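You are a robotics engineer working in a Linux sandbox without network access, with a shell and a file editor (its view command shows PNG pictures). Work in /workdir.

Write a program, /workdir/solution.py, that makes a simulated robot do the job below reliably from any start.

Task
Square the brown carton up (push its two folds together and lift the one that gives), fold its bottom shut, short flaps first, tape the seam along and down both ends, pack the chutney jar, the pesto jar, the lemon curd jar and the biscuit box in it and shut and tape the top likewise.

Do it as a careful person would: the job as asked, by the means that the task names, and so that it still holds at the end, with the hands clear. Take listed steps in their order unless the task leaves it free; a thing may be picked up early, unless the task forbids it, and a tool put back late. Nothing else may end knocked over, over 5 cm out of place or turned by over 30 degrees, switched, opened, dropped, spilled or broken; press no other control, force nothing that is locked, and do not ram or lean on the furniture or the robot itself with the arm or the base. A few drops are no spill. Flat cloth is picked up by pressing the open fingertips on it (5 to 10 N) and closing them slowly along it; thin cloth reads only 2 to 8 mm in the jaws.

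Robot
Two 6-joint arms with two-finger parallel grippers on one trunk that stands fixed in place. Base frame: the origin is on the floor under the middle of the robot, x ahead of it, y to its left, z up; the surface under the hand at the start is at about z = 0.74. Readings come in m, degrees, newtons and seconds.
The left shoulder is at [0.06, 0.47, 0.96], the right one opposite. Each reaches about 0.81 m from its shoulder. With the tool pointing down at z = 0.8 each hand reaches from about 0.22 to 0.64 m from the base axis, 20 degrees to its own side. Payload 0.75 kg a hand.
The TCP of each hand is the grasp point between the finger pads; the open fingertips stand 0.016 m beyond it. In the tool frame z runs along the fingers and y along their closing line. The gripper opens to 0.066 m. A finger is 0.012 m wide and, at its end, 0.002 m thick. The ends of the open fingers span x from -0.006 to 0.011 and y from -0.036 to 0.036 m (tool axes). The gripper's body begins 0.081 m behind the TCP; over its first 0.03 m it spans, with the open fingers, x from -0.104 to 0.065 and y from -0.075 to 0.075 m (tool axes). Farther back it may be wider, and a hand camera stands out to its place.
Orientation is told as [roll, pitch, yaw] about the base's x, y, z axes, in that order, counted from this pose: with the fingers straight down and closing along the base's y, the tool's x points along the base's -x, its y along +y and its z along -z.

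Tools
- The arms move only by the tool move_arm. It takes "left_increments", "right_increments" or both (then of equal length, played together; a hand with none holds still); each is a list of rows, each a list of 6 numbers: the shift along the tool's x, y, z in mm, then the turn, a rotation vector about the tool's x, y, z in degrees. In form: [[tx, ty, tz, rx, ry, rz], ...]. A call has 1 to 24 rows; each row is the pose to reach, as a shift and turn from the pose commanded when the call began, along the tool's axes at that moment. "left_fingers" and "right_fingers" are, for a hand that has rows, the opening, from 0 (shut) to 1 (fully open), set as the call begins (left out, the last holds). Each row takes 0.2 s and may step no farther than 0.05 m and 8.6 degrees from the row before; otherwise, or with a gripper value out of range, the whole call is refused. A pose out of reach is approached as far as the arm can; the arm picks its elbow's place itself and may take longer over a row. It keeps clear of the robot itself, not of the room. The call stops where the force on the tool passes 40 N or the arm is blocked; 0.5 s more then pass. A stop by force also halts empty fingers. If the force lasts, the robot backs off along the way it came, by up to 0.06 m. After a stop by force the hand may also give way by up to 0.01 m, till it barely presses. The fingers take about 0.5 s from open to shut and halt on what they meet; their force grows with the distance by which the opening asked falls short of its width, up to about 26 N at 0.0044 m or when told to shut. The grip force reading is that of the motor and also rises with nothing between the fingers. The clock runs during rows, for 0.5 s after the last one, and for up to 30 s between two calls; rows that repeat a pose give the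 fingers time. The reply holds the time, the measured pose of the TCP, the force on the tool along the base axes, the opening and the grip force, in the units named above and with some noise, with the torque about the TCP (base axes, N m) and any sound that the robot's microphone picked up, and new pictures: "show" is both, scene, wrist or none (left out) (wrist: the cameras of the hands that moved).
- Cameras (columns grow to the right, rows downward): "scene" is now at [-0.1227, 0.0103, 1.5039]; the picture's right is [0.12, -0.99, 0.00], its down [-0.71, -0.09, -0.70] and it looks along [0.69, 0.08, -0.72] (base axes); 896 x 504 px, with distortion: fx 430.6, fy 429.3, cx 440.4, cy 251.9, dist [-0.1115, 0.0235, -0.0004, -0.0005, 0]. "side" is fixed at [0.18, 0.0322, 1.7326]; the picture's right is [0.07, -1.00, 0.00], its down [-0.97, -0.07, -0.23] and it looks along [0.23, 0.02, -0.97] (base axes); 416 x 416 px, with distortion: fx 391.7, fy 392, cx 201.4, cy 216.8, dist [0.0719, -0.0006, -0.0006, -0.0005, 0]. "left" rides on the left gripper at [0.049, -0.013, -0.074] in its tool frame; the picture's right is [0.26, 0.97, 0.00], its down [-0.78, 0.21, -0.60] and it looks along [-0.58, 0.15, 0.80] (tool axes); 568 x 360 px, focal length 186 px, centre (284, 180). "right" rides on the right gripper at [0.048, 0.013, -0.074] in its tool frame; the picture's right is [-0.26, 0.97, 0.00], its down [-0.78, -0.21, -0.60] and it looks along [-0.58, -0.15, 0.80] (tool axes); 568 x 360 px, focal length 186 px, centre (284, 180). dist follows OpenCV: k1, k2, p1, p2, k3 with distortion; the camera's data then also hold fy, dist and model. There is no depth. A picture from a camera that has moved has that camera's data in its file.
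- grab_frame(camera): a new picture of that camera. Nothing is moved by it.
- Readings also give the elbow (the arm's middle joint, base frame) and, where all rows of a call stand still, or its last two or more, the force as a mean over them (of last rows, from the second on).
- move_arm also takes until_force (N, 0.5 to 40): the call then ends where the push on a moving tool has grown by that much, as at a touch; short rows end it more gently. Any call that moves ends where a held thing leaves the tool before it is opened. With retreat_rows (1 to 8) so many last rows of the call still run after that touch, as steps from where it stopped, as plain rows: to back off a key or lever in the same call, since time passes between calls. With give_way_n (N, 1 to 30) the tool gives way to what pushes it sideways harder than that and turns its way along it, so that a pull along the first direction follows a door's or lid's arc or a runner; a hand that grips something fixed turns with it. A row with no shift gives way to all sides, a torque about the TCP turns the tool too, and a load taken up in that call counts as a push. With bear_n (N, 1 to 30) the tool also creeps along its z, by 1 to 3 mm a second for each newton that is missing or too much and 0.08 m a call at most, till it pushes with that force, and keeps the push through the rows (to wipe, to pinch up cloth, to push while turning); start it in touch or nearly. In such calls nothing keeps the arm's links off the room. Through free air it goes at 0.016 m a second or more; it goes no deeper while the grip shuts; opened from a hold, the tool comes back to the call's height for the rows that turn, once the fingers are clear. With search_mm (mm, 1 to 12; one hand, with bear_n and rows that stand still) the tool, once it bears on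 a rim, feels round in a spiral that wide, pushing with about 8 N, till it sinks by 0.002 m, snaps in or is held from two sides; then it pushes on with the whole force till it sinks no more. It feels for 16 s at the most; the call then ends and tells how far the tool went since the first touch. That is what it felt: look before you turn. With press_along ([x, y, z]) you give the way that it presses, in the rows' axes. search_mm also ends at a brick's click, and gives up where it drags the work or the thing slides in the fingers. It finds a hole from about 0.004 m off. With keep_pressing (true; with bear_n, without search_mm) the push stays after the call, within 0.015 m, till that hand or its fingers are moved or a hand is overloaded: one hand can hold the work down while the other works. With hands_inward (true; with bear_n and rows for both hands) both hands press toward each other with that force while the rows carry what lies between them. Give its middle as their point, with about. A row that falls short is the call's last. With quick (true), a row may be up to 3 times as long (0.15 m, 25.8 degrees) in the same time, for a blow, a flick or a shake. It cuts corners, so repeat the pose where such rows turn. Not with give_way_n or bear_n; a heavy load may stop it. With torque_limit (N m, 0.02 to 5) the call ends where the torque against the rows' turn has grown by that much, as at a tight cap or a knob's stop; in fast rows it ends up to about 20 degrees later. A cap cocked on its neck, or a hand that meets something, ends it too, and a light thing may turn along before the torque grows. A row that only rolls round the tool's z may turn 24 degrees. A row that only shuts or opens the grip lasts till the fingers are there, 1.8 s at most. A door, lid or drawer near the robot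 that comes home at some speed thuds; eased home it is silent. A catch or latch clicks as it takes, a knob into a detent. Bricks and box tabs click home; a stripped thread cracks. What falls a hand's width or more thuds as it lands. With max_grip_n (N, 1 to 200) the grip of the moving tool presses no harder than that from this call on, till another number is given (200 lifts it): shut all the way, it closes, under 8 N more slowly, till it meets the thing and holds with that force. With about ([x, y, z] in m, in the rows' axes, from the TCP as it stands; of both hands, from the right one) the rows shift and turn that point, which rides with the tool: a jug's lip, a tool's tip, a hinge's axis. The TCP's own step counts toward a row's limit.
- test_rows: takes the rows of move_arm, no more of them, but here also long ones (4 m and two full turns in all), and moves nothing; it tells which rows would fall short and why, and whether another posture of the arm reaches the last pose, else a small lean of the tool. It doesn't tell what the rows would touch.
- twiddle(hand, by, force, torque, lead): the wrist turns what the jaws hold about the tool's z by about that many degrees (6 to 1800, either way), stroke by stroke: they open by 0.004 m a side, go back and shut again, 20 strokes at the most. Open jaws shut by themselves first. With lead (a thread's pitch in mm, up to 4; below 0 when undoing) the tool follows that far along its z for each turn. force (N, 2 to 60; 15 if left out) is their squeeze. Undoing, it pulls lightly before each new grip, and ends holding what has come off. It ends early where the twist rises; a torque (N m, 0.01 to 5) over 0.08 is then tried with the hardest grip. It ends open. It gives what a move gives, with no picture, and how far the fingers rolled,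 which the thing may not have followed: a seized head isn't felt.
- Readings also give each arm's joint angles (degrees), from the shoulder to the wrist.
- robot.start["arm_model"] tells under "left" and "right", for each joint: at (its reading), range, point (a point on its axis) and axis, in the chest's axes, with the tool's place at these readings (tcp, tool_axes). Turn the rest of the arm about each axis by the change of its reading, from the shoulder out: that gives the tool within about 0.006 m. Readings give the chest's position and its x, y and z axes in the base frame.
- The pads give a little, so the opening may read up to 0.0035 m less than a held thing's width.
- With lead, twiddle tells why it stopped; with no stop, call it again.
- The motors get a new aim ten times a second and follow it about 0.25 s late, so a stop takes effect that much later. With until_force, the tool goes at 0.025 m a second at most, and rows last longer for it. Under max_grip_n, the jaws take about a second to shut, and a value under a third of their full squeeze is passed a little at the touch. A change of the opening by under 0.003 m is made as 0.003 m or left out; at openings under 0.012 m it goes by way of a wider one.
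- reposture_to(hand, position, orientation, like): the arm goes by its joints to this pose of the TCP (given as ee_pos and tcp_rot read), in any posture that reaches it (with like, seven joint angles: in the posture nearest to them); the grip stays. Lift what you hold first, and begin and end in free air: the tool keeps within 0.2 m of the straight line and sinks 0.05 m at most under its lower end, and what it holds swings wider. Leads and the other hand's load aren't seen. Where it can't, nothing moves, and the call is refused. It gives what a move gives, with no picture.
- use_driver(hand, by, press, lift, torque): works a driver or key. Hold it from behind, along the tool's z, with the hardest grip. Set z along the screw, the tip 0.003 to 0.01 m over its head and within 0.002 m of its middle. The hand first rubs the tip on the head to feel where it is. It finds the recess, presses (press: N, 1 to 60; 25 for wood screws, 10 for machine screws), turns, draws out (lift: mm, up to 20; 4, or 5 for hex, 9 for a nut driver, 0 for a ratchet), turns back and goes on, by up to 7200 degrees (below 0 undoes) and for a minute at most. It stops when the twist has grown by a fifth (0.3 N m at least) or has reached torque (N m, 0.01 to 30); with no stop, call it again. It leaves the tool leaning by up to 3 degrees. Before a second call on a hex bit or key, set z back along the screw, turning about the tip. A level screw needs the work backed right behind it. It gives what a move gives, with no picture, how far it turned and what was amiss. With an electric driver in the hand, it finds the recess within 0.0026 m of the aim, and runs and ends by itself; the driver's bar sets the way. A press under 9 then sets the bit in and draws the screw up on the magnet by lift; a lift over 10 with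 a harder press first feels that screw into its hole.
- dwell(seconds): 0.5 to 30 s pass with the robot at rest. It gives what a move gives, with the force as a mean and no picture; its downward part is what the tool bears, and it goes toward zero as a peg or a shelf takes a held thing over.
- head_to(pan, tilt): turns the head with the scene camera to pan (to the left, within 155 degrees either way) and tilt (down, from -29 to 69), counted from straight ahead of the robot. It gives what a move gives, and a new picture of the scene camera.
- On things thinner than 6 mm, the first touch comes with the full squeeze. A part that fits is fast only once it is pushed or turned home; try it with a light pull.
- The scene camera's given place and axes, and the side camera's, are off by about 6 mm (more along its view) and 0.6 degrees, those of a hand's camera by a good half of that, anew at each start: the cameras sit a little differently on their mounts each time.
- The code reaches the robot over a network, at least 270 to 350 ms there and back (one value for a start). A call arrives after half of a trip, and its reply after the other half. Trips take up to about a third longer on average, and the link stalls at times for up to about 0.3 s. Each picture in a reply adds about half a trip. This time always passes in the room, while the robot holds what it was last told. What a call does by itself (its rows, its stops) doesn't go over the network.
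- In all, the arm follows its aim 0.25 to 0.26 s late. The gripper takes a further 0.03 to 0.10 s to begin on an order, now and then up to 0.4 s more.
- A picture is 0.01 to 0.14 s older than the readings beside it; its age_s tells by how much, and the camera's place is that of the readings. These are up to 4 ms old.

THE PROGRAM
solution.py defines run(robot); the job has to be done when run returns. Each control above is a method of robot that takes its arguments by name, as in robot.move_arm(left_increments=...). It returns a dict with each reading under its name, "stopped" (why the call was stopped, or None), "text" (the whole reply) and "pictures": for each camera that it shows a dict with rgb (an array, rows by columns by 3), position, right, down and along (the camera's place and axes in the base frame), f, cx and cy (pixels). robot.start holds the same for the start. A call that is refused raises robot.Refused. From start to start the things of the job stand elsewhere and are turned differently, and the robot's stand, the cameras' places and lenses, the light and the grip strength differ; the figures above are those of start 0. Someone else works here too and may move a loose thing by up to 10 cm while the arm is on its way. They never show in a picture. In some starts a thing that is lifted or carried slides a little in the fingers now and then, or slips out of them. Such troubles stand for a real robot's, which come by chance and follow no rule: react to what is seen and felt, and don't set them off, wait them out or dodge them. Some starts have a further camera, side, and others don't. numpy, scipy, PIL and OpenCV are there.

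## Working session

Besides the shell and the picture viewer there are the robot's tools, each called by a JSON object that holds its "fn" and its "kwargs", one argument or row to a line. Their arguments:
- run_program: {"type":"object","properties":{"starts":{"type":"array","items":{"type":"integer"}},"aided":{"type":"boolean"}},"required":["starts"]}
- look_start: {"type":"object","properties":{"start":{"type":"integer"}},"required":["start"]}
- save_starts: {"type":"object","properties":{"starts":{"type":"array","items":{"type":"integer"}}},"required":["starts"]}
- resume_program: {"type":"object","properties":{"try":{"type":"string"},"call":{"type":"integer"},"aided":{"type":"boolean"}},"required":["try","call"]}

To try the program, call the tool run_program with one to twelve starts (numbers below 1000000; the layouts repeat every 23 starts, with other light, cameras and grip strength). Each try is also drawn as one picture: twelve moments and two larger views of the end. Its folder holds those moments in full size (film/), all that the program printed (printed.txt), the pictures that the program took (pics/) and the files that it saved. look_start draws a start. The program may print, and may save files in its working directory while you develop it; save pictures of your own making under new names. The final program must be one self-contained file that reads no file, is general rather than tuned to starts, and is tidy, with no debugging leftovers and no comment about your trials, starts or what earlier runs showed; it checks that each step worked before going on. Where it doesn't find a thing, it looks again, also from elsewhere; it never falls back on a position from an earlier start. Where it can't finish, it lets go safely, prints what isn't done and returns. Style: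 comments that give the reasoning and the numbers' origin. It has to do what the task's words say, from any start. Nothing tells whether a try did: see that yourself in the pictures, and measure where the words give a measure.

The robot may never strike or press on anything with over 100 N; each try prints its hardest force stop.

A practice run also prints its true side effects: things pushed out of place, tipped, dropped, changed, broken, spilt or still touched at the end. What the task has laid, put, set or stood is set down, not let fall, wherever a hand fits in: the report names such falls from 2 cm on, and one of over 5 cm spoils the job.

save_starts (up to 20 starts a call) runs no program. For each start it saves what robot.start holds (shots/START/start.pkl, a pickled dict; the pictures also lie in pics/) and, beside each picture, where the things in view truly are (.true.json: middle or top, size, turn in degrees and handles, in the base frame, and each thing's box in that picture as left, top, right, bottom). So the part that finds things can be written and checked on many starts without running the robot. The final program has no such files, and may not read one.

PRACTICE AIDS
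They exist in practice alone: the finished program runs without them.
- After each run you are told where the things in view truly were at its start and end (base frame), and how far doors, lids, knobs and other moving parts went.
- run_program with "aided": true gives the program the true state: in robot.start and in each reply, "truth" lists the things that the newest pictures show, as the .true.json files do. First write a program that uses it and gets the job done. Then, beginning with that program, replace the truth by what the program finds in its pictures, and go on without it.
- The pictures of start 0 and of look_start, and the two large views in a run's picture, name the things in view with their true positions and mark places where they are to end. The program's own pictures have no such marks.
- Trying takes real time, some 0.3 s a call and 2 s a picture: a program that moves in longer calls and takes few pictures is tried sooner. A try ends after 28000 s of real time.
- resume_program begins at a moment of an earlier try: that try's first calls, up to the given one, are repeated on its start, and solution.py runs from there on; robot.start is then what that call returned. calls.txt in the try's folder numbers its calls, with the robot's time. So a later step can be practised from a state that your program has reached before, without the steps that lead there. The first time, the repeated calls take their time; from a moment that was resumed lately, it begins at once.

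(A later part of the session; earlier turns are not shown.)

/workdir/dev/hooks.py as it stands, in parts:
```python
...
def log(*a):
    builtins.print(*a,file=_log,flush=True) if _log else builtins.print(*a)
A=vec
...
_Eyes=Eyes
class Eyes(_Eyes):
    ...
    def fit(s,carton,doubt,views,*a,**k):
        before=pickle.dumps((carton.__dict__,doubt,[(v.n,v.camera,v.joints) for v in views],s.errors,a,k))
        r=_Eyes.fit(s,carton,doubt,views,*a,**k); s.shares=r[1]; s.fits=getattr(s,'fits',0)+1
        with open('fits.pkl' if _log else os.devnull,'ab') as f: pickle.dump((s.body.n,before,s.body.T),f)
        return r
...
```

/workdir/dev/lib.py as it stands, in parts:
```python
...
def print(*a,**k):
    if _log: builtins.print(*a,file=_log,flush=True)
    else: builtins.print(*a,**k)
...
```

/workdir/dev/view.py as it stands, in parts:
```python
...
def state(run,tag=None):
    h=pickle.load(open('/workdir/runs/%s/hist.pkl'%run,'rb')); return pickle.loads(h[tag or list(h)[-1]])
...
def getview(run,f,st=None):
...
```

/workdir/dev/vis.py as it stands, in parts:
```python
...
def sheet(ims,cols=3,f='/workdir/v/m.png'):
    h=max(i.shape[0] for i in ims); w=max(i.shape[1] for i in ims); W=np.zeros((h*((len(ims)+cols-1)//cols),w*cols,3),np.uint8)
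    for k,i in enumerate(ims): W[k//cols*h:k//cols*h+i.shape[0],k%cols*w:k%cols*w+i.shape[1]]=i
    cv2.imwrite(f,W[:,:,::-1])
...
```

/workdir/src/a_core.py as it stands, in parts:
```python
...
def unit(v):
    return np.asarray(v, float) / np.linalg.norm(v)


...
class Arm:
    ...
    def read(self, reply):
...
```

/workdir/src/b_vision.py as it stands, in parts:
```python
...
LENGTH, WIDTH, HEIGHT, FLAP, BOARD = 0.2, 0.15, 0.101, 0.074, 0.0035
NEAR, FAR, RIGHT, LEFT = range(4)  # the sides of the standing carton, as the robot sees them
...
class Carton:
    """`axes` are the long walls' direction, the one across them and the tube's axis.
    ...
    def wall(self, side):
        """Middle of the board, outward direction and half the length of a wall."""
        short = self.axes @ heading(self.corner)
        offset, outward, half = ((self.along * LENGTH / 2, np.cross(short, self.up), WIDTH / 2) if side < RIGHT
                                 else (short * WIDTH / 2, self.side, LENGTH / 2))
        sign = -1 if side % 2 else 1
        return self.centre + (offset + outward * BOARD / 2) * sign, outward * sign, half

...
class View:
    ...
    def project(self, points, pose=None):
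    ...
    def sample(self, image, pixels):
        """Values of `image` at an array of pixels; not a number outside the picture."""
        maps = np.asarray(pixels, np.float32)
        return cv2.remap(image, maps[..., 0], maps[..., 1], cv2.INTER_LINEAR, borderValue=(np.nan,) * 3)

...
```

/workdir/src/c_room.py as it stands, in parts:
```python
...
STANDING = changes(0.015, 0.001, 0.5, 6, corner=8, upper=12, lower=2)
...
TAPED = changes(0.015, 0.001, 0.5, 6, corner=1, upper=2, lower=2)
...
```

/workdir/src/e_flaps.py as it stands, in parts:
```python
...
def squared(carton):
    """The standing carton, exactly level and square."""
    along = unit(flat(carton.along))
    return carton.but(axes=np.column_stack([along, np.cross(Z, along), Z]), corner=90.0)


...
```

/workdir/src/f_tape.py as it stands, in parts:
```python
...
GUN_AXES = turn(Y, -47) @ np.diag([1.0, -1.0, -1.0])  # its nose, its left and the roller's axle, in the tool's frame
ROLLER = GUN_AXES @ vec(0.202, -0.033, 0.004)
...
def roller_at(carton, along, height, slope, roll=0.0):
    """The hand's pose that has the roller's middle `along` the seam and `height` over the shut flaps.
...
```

```bash
cd /workdir && for s in 0 7 22; do a=$(grep '== lay_tape' runs/102_start$s/log.txt | awk '{print $4}'); SED='s/T \([^|]*//' ./TR 102_start$s $((a+2)) $((a+22)) | cut -c1-200 | awk 'NR%2==0'; done; CROP=330,130,570,330 SC=3 COLS=2 python3 dev/pic.py 102_start10:433,437 102_start0:377,381
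```

```text
374 lay_tape:1621 r(500 -214 977) lag(-0 0 3) F(-2 -1 -3) g21.6 | roller(-199 46 62) read(-197 43 63) goal(-196 40 67) phi 104 103 103 tool(1 2 3) seat 49.6 -10.4
378 lay_tape:1622 r(475 -149 880) lag(-0 -1 -4) F(-10 -3 -7) g21.6 | roller(-145 0 -34) read(-145 -4 -34) goal(-145 -2 -38) phi 106 105 105 tool(-1 0 4) seat 49.0 -9.8
382 lay_tape:1623 r(458 -143 875) lag(0 -0 1) F(14 5 -2) g21.6 | roller(-128 2 -40) read(-127 -1 -39) goal(-128 -2 -38) phi 106 105 105 tool(0 1 3) seat 49.3 -9.9
386 lay_tape:1625 r(417 -117 939) lag(14 -15 0) F(-10 -3 -9) g21.8 | roller(-82 -3 22) read(-79 -5 25) goal(-104 -1 22) phi 107 107 105 tool(2 4 3) seat 49.1 -10.8
390 lay_tape:1627 r(423 -123 929) lag(2 1 -6) F(10 4 8) g21.8 | roller(-85 2 13) read(-86 -3 15) goal(-90 -1 8) phi 102 101 100 tool(2 -1 5) seat 48.5 -9.5
394 lay_tape:1631 l(315 112 962) lag(2 -0 1) F(3 -7 -0) | roller(-2 6 13) read(-4 -2 14) goal(-5 -2 8) phi 103 101 100 tool(1 -2 8) seat 47.3 -9.0
382 lay_tape:1621 r(531 -174 993) lag(-2 107 73) F(-11 -1 -9) g21.8 | roller(-204 25 77) read(-191 27 78) goal(-209 26 62) phi 134 136 99 tool(-8 -1 -11) seat 49.0 -10.4
386 lay_tape:1622 r(502 -132 872) lag(-0 1 5) F(2 1 -1) g21.8 | roller(-152 -1 -41) read(-145 3 -43) goal(-145 1 -38) phi 106 105 105 tool(-4 6 -4) seat 49.0 -10.2
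390 lay_tape:1623 r(488 -124 874) lag(-2 0 3) F(16 6 -0) g21.8 | roller(-135 -3 -39) read(-130 2 -41) goal(-128 1 -38) phi 106 105 105 tool(-4 4 -6) seat 49.7 -9.7
394 lay_tape:1624 r(465 -113 877) lag(1 3 0) F(17 4 -1) g21.8 | roller(-114 -2 -37) read(-105 3 -38) goal(-104 0 -38) phi 105 105 105 tool(-3 9 -5) seat 49.5 -11.0
398 lay_tape:1626 r(453 -105 935) lag(-0 1 3) F(14 7 3) g21.6 | roller(-99 -4 20) read(-90 2 19) goal(-90 0 22) phi 100 100 100 tool(-2 8 -6) seat 49.8 -10.8
402 lay_tape:1628 r(378 -66 926) lag(-1 3 -2) F(10 6 5) g21.6 | roller(-11 0 14) read(-6 1 10) goal(-5 0 8) phi 102 100 100 tool(-4 5 -1) seat 48.0 -9.8
339 lay_tape:1621 r(477 -176 996) lag(-15 66 67) F(-13 -1 -10) g21.8 | roller(-175 7 79) read(-168 10 81) goal(-190 49 70) phi 137 138 105 tool(-3 -0 -7) seat 49.0 -10.9
343 lay_tape:1622 r(462 -158 874) lag(1 1 2) F(5 2 -3) g21.8 | roller(-149 -6 -40) read(-146 1 -41) goal(-145 -1 -38) phi 105 105 105 tool(-2 3 -7) seat 49.9 -10.5
347 lay_tape:1623 r(444 -148 874) lag(1 -1 4) F(12 4 -2) g21.8 | roller(-128 -5 -42) read(-125 1 -41) goal(-128 -1 -38) phi 106 106 105 tool(-1 3 -6) seat 49.7 -10.5
351 lay_tape:1624 r(428 -143 876) lag(-2 5 1) F(16 2 -1) g21.8 | roller(-116 -3 -40) read(-108 4 -39) goal(-104 -1 -38) phi 104 105 105 tool(-1 8 -6) seat 49.5 -11.7
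355 lay_tape:1626 r(413 -132 935) lag(-1 1 2) F(12 4 0) g21.8 | roller(-97 -5 20) read(-90 1 20) goal(-90 -0 22) phi 100 100 100 tool(-1 7 -6) seat 49.4 -11.4
359 lay_tape:1628 r(341 -92 927) lag(-3 4 -4) F(8 4 6) g21.8 | roller(-9 -1 14) read(-8 0 12) goal(-5 -0 8) phi 102 101 100 tool(-2 1 -1) seat 47.7 -10.0
(1440, 1200)
```

View /workdir/v/m.png

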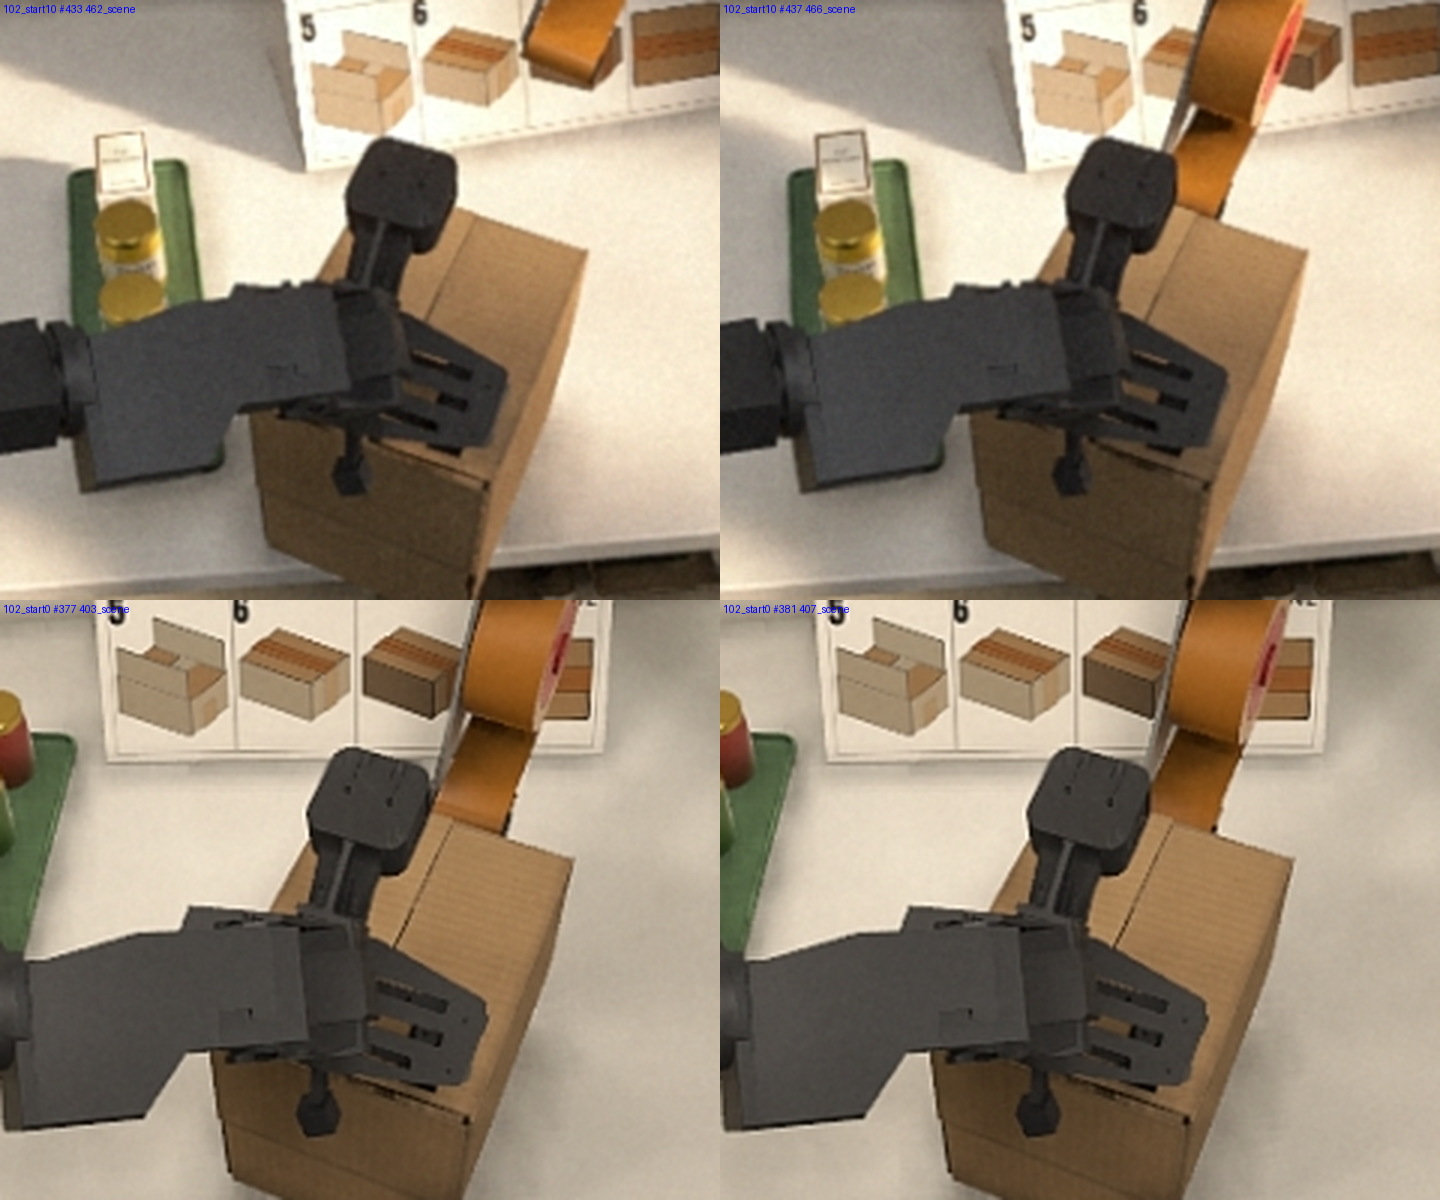

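```bash
cd /workdir && for s in 0 7 22; do a=$(grep '== lay_tape' runs/102_start$s/log.txt | awk '{print $4}'); b=$(grep '== return_gun' runs/102_start$s/log.txt | awk '{print $4}'); echo "-- $s"; grep -E '^  \[[0-9]+\] heard' runs/102_start$s/log.txt | while read l; do n=$(echo $l | sed -E 's/^\[([0-9]+)\].*/\1/'); if [ $n -gt $a ] && [ $n -lt $b ]; then echo "$(echo $l | grep -oE 'rip|snap|thud' | tr '\n' ' ') $(SED='s/T \([^|]*//; s/r\([0-9 -]*\) lag\([0-9 -]*\)//; s/tool.*//' ./TR 102_start$s $n $n | tr -d '\n')"; fi; done; done; grep -m3 heard runs/102_start0/log.txt
```

```text
-- 0
rip  384 lay_tape:1624  F(16 1 -1) g22.3 | roller(-114 4 -44) read(-106 2 -39) goal(-104 -1 -38) phi 103 105 105 
rip  386 lay_tape:1625  F(-10 -3 -9) g21.8 | roller(-82 -3 22) read(-79 -5 25) goal(-104 -1 22) phi 107 107 105 
rip rip rip  392 lay_tape:1628  F(7 3 7) g21.8 | roller(-4 10 13) read(-7 0 13) goal(-5 -0 8) phi 102 100 100 
rip  394 lay_tape:1631 l(315 112 962) lag(2 -0 1) F(3 -7 -0) | roller(-2 6 13) read(-4 -2 14) goal(-5 -2 8) phi 103 101 100 
rip rip  406 lay_tape:1638  F(3 2 6) g21.6 | roller(37 12 13) read(34 -3 15) goal(95 -1 8) phi 81 79 47 
rip  408 lay_tape:1638  F(1 -5 3) g21.8 | roller(59 11 12) read(63 -0 13) goal(95 1 8) phi 54 55 47 
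rip rip  410 lay_tape:1638  F(1 -8 -0) g22.1 | roller(83 16 11) read(89 3 11) goal(95 1 8) phi 44 46 47 
rip  416 lay_tape:1641  F(-9 14 -6) g21.8 | roller(118 10 -21) read(115 -2 -11) goal(114 -5 -2) phi 16 14 13 
rip  418 lay_tape:1645  F(-5 2 -1) g21.8 | roller(118 8 -25) read(115 -2 -14) goal(114 -5 -8) phi 16 14 13 
rip  424 lay_tape:1645  F(-5 2 -1) g21.8 | roller(119 8 -45) read(115 -2 -33) goal(114 -5 -26) phi 17 14 13 
snap  426 lay_tape:1646  F(-4 12 -4) g22.7 | roller(121 9 -51) read(104 0 -38) goal(118 -5 -26) phi 53 47 55 
-- 7
rip  394 lay_tape:1624  F(17 4 -1) g21.8 | roller(-114 -2 -37) read(-105 3 -38) goal(-104 0 -38) phi 105 105 105 
rip  396 lay_tape:1625  F(-12 -6 -9) g21.6 | roller(-85 -9 26) read(-75 -4 25) goal(-104 0 22) phi 107 107 105 
rip  400 lay_tape:1627  F(12 5 6) g21.6 | roller(-96 -3 14) read(-89 1 12) goal(-90 0 8) phi 101 100 100 
rip rip rip  402 lay_tape:1628  F(10 6 5) g21.6 | roller(-11 0 14) read(-6 1 10) goal(-5 0 8) phi 102 100 100 
rip rip rip  414 lay_tape:1638  F(4 6 7) g21.6 | roller(31 3 13) read(34 2 11) goal(95 0 8) phi 80 79 47 
rip  416 lay_tape:1638  F(0 -4 2) g21.6 | roller(65 2 11) read(67 1 10) goal(95 1 8) phi 56 56 47 
rip rip  418 lay_tape:1638  F(1 -7 0) g21.6 | roller(86 5 11) read(89 3 10) goal(95 1 8) phi 46 46 47 
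rip  424 lay_tape:1641  F(-9 17 -7) g21.6 | roller(117 -0 -16) read(116 -4 -11) goal(114 -8 -2) phi 15 14 13 
rip snap  434 lay_tape:1646  F(-5 13 -5) g22.2 | roller(120 -4 -46) read(111 -4 -41) goal(119 -10 -26) phi 52 47 55 
-- 22
rip  351 lay_tape:1624  F(16 2 -1) g21.8 | roller(-116 -3 -40) read(-108 4 -39) goal(-104 -1 -38) phi 104 105 105 
rip rip  353 lay_tape:1625  F(-9 -5 -9) g21.8 | roller(-87 -11 26) read(-81 -4 27) goal(-104 -1 22) phi 107 107 105 
rip rip rip  359 lay_tape:1628  F(8 4 6) g21.8 | roller(-9 -1 14) read(-8 0 12) goal(-5 -0 8) phi 102 101 100 
rip rip rip  373 lay_tape:1638  F(3 3 6) g21.8 | roller(35 3 13) read(35 1 13) goal(95 2 8) phi 80 79 47 
rip  375 lay_tape:1638  F(1 -7 1) g21.8 | roller(62 3 12) read(65 1 11) goal(95 1 8) phi 56 55 47 
rip rip  377 lay_tape:1638  F(3 -8 1) g21.8 | roller(86 4 11) read(88 2 11) goal(95 1 8) phi 46 46 47 
rip  383 lay_tape:1641  F(-10 15 -7) g21.8 | roller(117 4 -15) read(115 -1 -10) goal(113 -3 -2) phi 15 14 13 
rip  385 lay_tape:1645  F(-5 4 -1) g21.8 | roller(117 -1 -22) read(114 -3 -16) goal(114 -6 -8) phi 16 14 13 
rip snap  393 lay_tape:1646  F(-5 12 -5) g22.1 | roller(120 -3 -46) read(110 -3 -39) goal(119 -8 -26) phi 51 47 55 
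  [384] heard: rip
  [386] heard: rip
  [392] heard: rip, rip, rip
```

```bash
cd /workdir && for s in 0 7 22; do grep -E '== (turn_over|return_gun|spread)' runs/102_start$s/log.txt; done; CROP=340,170,560,370 SC=2.2 COLS=3 python3 dev/pic.py 102_start0:$(( $(grep '== turn_over' runs/102_start0/log.txt | awk '{print $4}')+1 )) 102_start7:$(( $(grep '== turn_over' runs/102_start7/log.txt | awk '{print $4}')+1 )) 102_start22:$(( $(grep '== turn_over' runs/102_start22/log.txt | awk '{print $4}')+1 )) 102_start0:$(grep '== spread' runs/102_start0/log.txt | awk '{print $4}') 102_start7:$(grep '== spread' runs/102_start7/log.txt | awk '{print $4}') 102_start22:$(grep '== spread' runs/102_start22/log.txt | awk '{print $4}')
```

```text
== return_gun call 437 t 658
== turn_over call 444 t 683
== spread_flaps call 485 t 743
== return_gun call 445 t 688
== turn_over call 453 t 719
== spread_flaps call 494 t 779
== return_gun call 404 t 633
== turn_over call 412 t 662
== spread_flaps call 453 t 725
(1452, 880)
```

View /workdir/v/m.png

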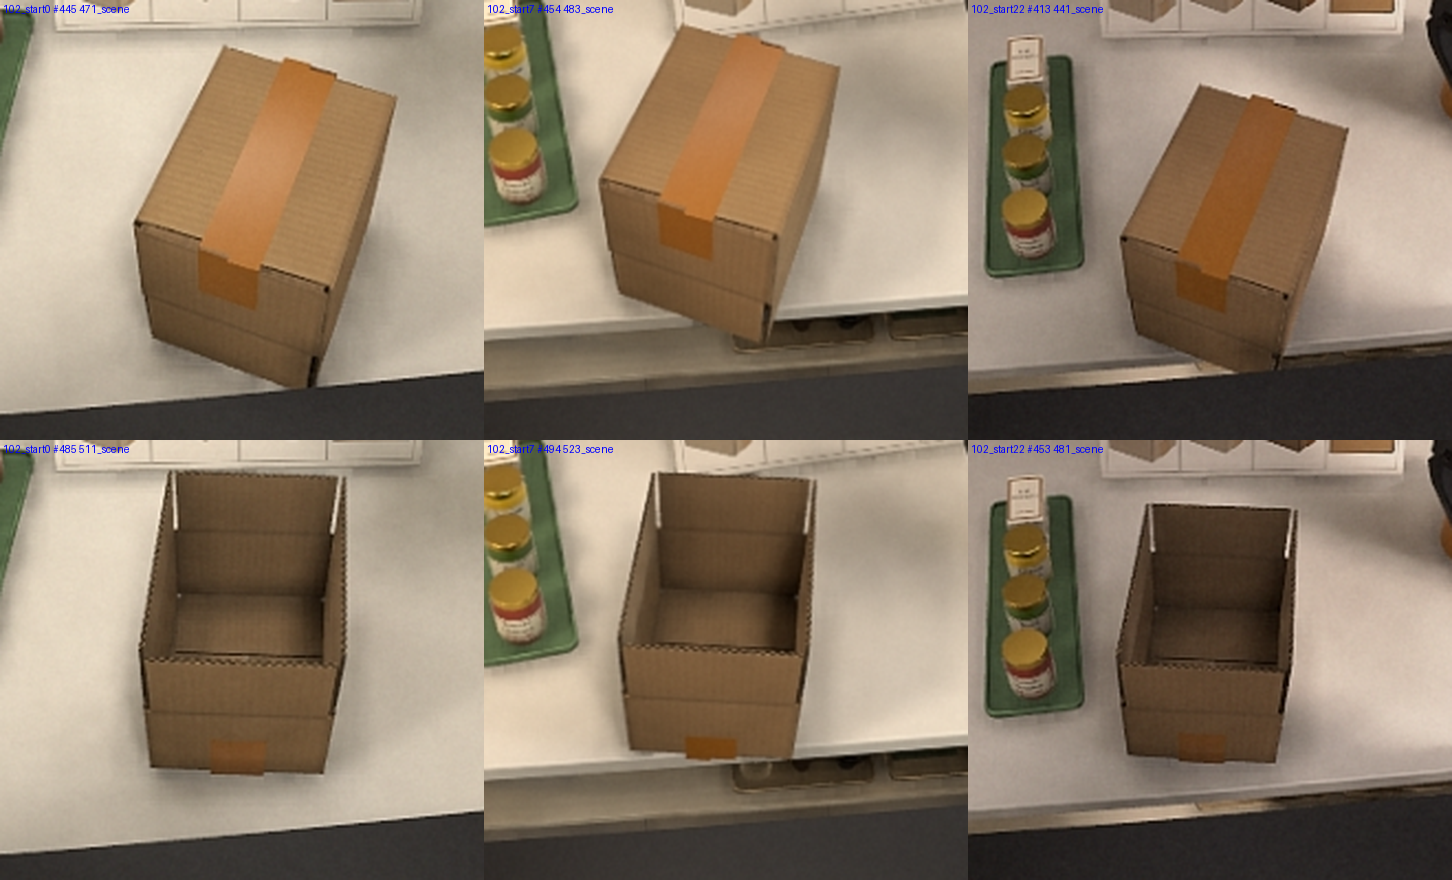

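```bash
cd /workdir && cat > dev/t8.py <<'E'
exec(open('/workdir/dev/view.py').read())
def C_(st): c=st['own']['carton']; return Carton(*[c[k] for k in('centre','axes','corner','upper','lower')])
ims=[]
def wallpic(v,C,side):
    m,o,h=C.wall(side); m=m+o*BOARD/2; u=np.cross(Z,o); r,c=np.mgrid[-65:66,-85:86]
    P=m-Z*r[...,None]/1000+u*c[...,None]/1000
    return np.nan_to_num(v.sample(v.rgb,v.project(P.reshape(-1,3)).reshape(131,171,2)))
for run in sys.argv[1:]:
  for tag,off,doubt in(('turn_over',1,TAPED),('spread_flaps',0,STANDING)):
    try: st=state(run,tag)
    except KeyError: continue
    v=getview(run,st['n']+off,st); E=_Eyes(None); E.errors=st['errors']; C,sh=E.fit(C_(st),doubt,[v])
    im=wallpic(v,C,NEAR); L=np.log(im+6); t=L[...,0]-L[...,2]; d=t[:,70:101].mean(1)-np.r_[t[:,35:55].T,t[:,116:136].T].mean(0)
    on=np.flatnonzero(d>d.max()/2)-65; print(run,tag,sh,'max %.2f'%d.max(),'rows',on.min(),on.max(),'len',len(on))
    ims.append(cv2.resize(im.clip(0,255).astype(np.uint8),None,fx=2,fy=2))
sheet(ims,4)
E
python3 dev/t8.py 102_start0 102_start7 102_start22 101_start0
```

```text
102_start0 turn_over [0.922] max 0.70 rows -65 8 len 63
102_start0 spread_flaps [0.966] max 0.54 rows -4 52 len 57
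102_start7 turn_over [0.853] max 0.78 rows -65 6 len 66
102_start7 spread_flaps [0.877] max 1.07 rows 18 54 len 37
102_start22 turn_over [0.904] max 0.86 rows -65 7 len 73
102_start22 spread_flaps [0.994] max 0.60 rows -4 51 len 56
101_start0 turn_over [0.909] max 0.63 rows -65 7 len 62
101_start0 spread_flaps [0.972] max 0.54 rows -4 52 len 57
```

View /workdir/v/m.png

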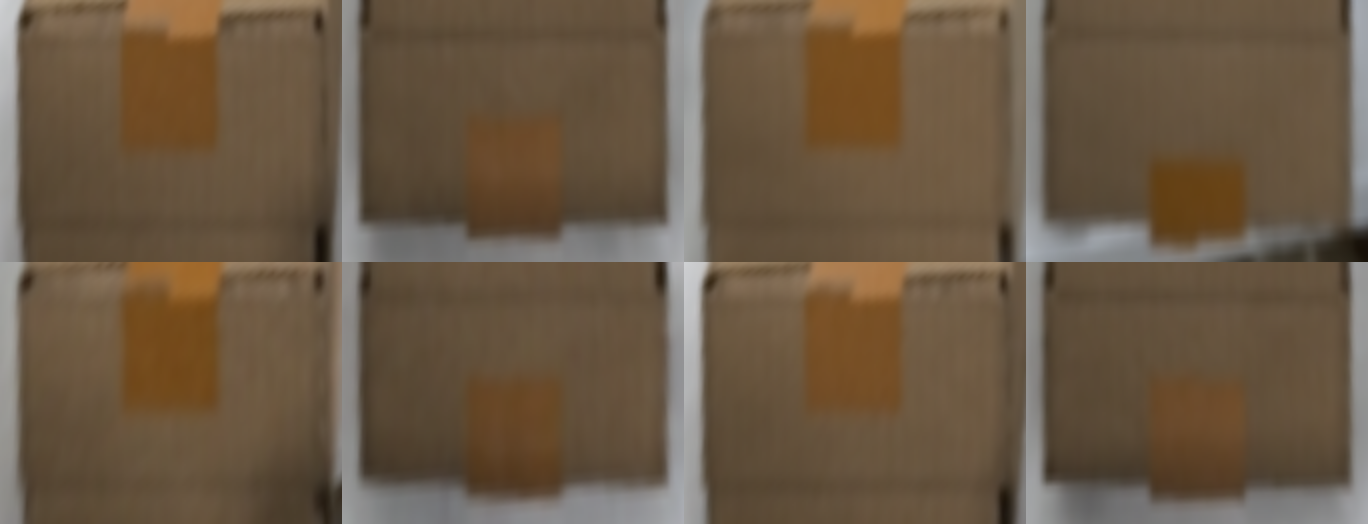

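```bash
cd /workdir
cat > dev/t9.py <<'E'
exec(open('/workdir/dev/view.py').read())
def C_(st): c=st['own']['carton']; return Carton(*[c[k] for k in('centre','axes','corner','upper','lower')])
def tints(view,start,along,across,length):
    rows,cols=np.mgrid[0:int(length*1000),-70:71]/1000
    P=start+rows[...,None]*along+cols[...,None]*across
    L=np.log(view.sample(view.rgb,view.project(P.reshape(-1,3)).reshape(*rows.shape,2))+6); return L
ims=[]
for run,n in(('102_start10',433),('102_start0',375),('102_start7',385),('102_start22',342)):
    st=state(run,'lay_tape'); C=squared(C_(st)); v=getview(run,n,st); p,ax=roller_at(C,-.19,.07,105); p=p+C.side*.05; G=ax@GUN_AXES
    L=tints(v,p+ax@ROLLER+G@A(-.003,-.012,0),G@unit(A(-.11,.024,0)),C.side,.06); t=np.median(L[5:40,:,0]-L[5:40,:,2],0)
    k=np.r_[-np.ones(8),0,0,0,0,np.ones(45)*16/45,0,0,0,0,-np.ones(8)]/16; sc=np.correlate(np.clip(t,.4,1.3),k,'same'); print(run,sc.argmax()-70,'%.2f'%sc.max(),np.round(t[::6],1)); os.system("SED='s/T \([^|]*//' ./TR %s %d %d | tail -1 | cut -c60-"%(run,n-1,n-1))
    ims.append(cv2.resize((np.exp(L)-6).clip(0,255).astype(np.uint8)[::-1],None,fx=2.5,fy=2.5))
for run in('102_start0','102_start7','102_start22','101_start0'):
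    st=state(run,'turn_over'); v=getview(run,st['n']+1,st); E=_Eyes(None); E.errors=st['errors']; C,sh=E.fit(C_(st),TAPED,[v])
    L=tints(v,C.centre+Z*(HEIGHT/2+BOARD/2)-C.along*.1,C.along,C.side,.2); ims.append(cv2.resize((np.exp(L)-6).clip(0,255).astype(np.uint8)[::-1],None,fx=2.5,fy=1.5))
    for i,j in((0,2),(0,1)):
        t=(L[...,i]-L[...,j]).reshape(10,20,141)[:,5:15].mean(1); print(run,np.round(t[:,58:83].mean(1)-np.r_[t[:,25:38].T,t[:,103:116].T].mean(0),2))
sheet(ims,4)
E
python3 dev/t9.py
```

```text
21.8 | roller(-199 19 68) read(-202 40 63) goal(-200 38 65) phi 101 101 102 tool(-3 -3 -21) seat 53.6 -11.1
21.6 | roller(-199 46 62) read(-197 43 63) goal(-196 40 67) phi 104 103 103 tool(1 2 3) seat 49.6 -10.4
 g21.8 | roller(-216 24 60) read(-209 28 58) goal(-209 26 62) phi 100 99 99 tool(-2 7 -4) seat 49.2 -10.2
 g21.8 | roller(-194 48 68) read(-192 54 68) goal(-190 49 70) phi 106 105 105 tool(-1 3 -5) seat 49.2 -10.2
102_start10 -22 0.85 [0.1 0.1 0.1 0.2 0.8 1.3 1.4 1.4 1.4 1.4 1.4 1.4 0.8 0.3 0.1 0.6 0.7 0.7 0.7 0.7 0.6 0.6 0.6 0.6]
102_start0 -5 0.85 [-0.  -0.  -0.  -0.   0.   0.   0.   0.5  1.3  1.3  1.3  1.3  1.3  1.4  1.3  0.1 -0.  -0.  -0.  -0.  -0.  -0.  -0.  -0. ]
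102_start7 -13 0.78 [-0.  -0.  -0.  -0.  -0.   0.1  0.8  1.2  1.3  1.2  1.3  1.3  1.3  1.   0.2  0.4  0.4  0.4  0.5  0.4  0.5  0.4  0.   0.1]
102_start22 4 0.88 [ 0.5  0.5  0.5  0.5  0.6  0.4  0.1  0.2  0.4  1.3  1.4  1.4  1.4  1.4  1.4  1.4  1.1  0.2 -0.1 -0.  -0.  -0.  -0.  -0. ]
102_start0 [0.55 0.42 0.28 0.17 0.08 0.05 0.07 0.14 0.24 0.35]
102_start0 [0.19 0.17 0.13 0.1  0.07 0.06 0.07 0.09 0.12 0.15]
102_start7 [0.3  0.19 0.12 0.09 0.09 0.14 0.21 0.31 0.4  0.48]
102_start7 [0.14 0.11 0.09 0.08 0.07 0.09 0.12 0.14 0.16 0.18]
102_start22 [0.45 0.36 0.35 0.39 0.44 0.52 0.58 0.64 0.68 0.74]
102_start22 [0.18 0.16 0.15 0.15 0.17 0.18 0.19 0.2  0.21 0.22]
101_start0 [0.59 0.45 0.33 0.2  0.1  0.05 0.04 0.1  0.19 0.3 ]
101_start0 [0.2  0.17 0.15 0.11 0.08 0.06 0.06 0.08 0.11 0.14]/workdir/dev/t9.py:11: SyntaxWarning: invalid escape sequence '\('
  k=np.r_[-np.ones(8),0,0,0,0,np.ones(45)*16/45,0,0,0,0,-np.ones(8)]/16; sc=np.correlate(np.clip(t,.4,1.3),k,'same'); print(run,sc.argmax()-70,'%.2f'%sc.max(),np.round(t[::6],1)); os.system("SED='s/T \([^|]*//' ./TR %s %d %d | tail -1 | cut -c60-"%(run,n-1,n-1))
```

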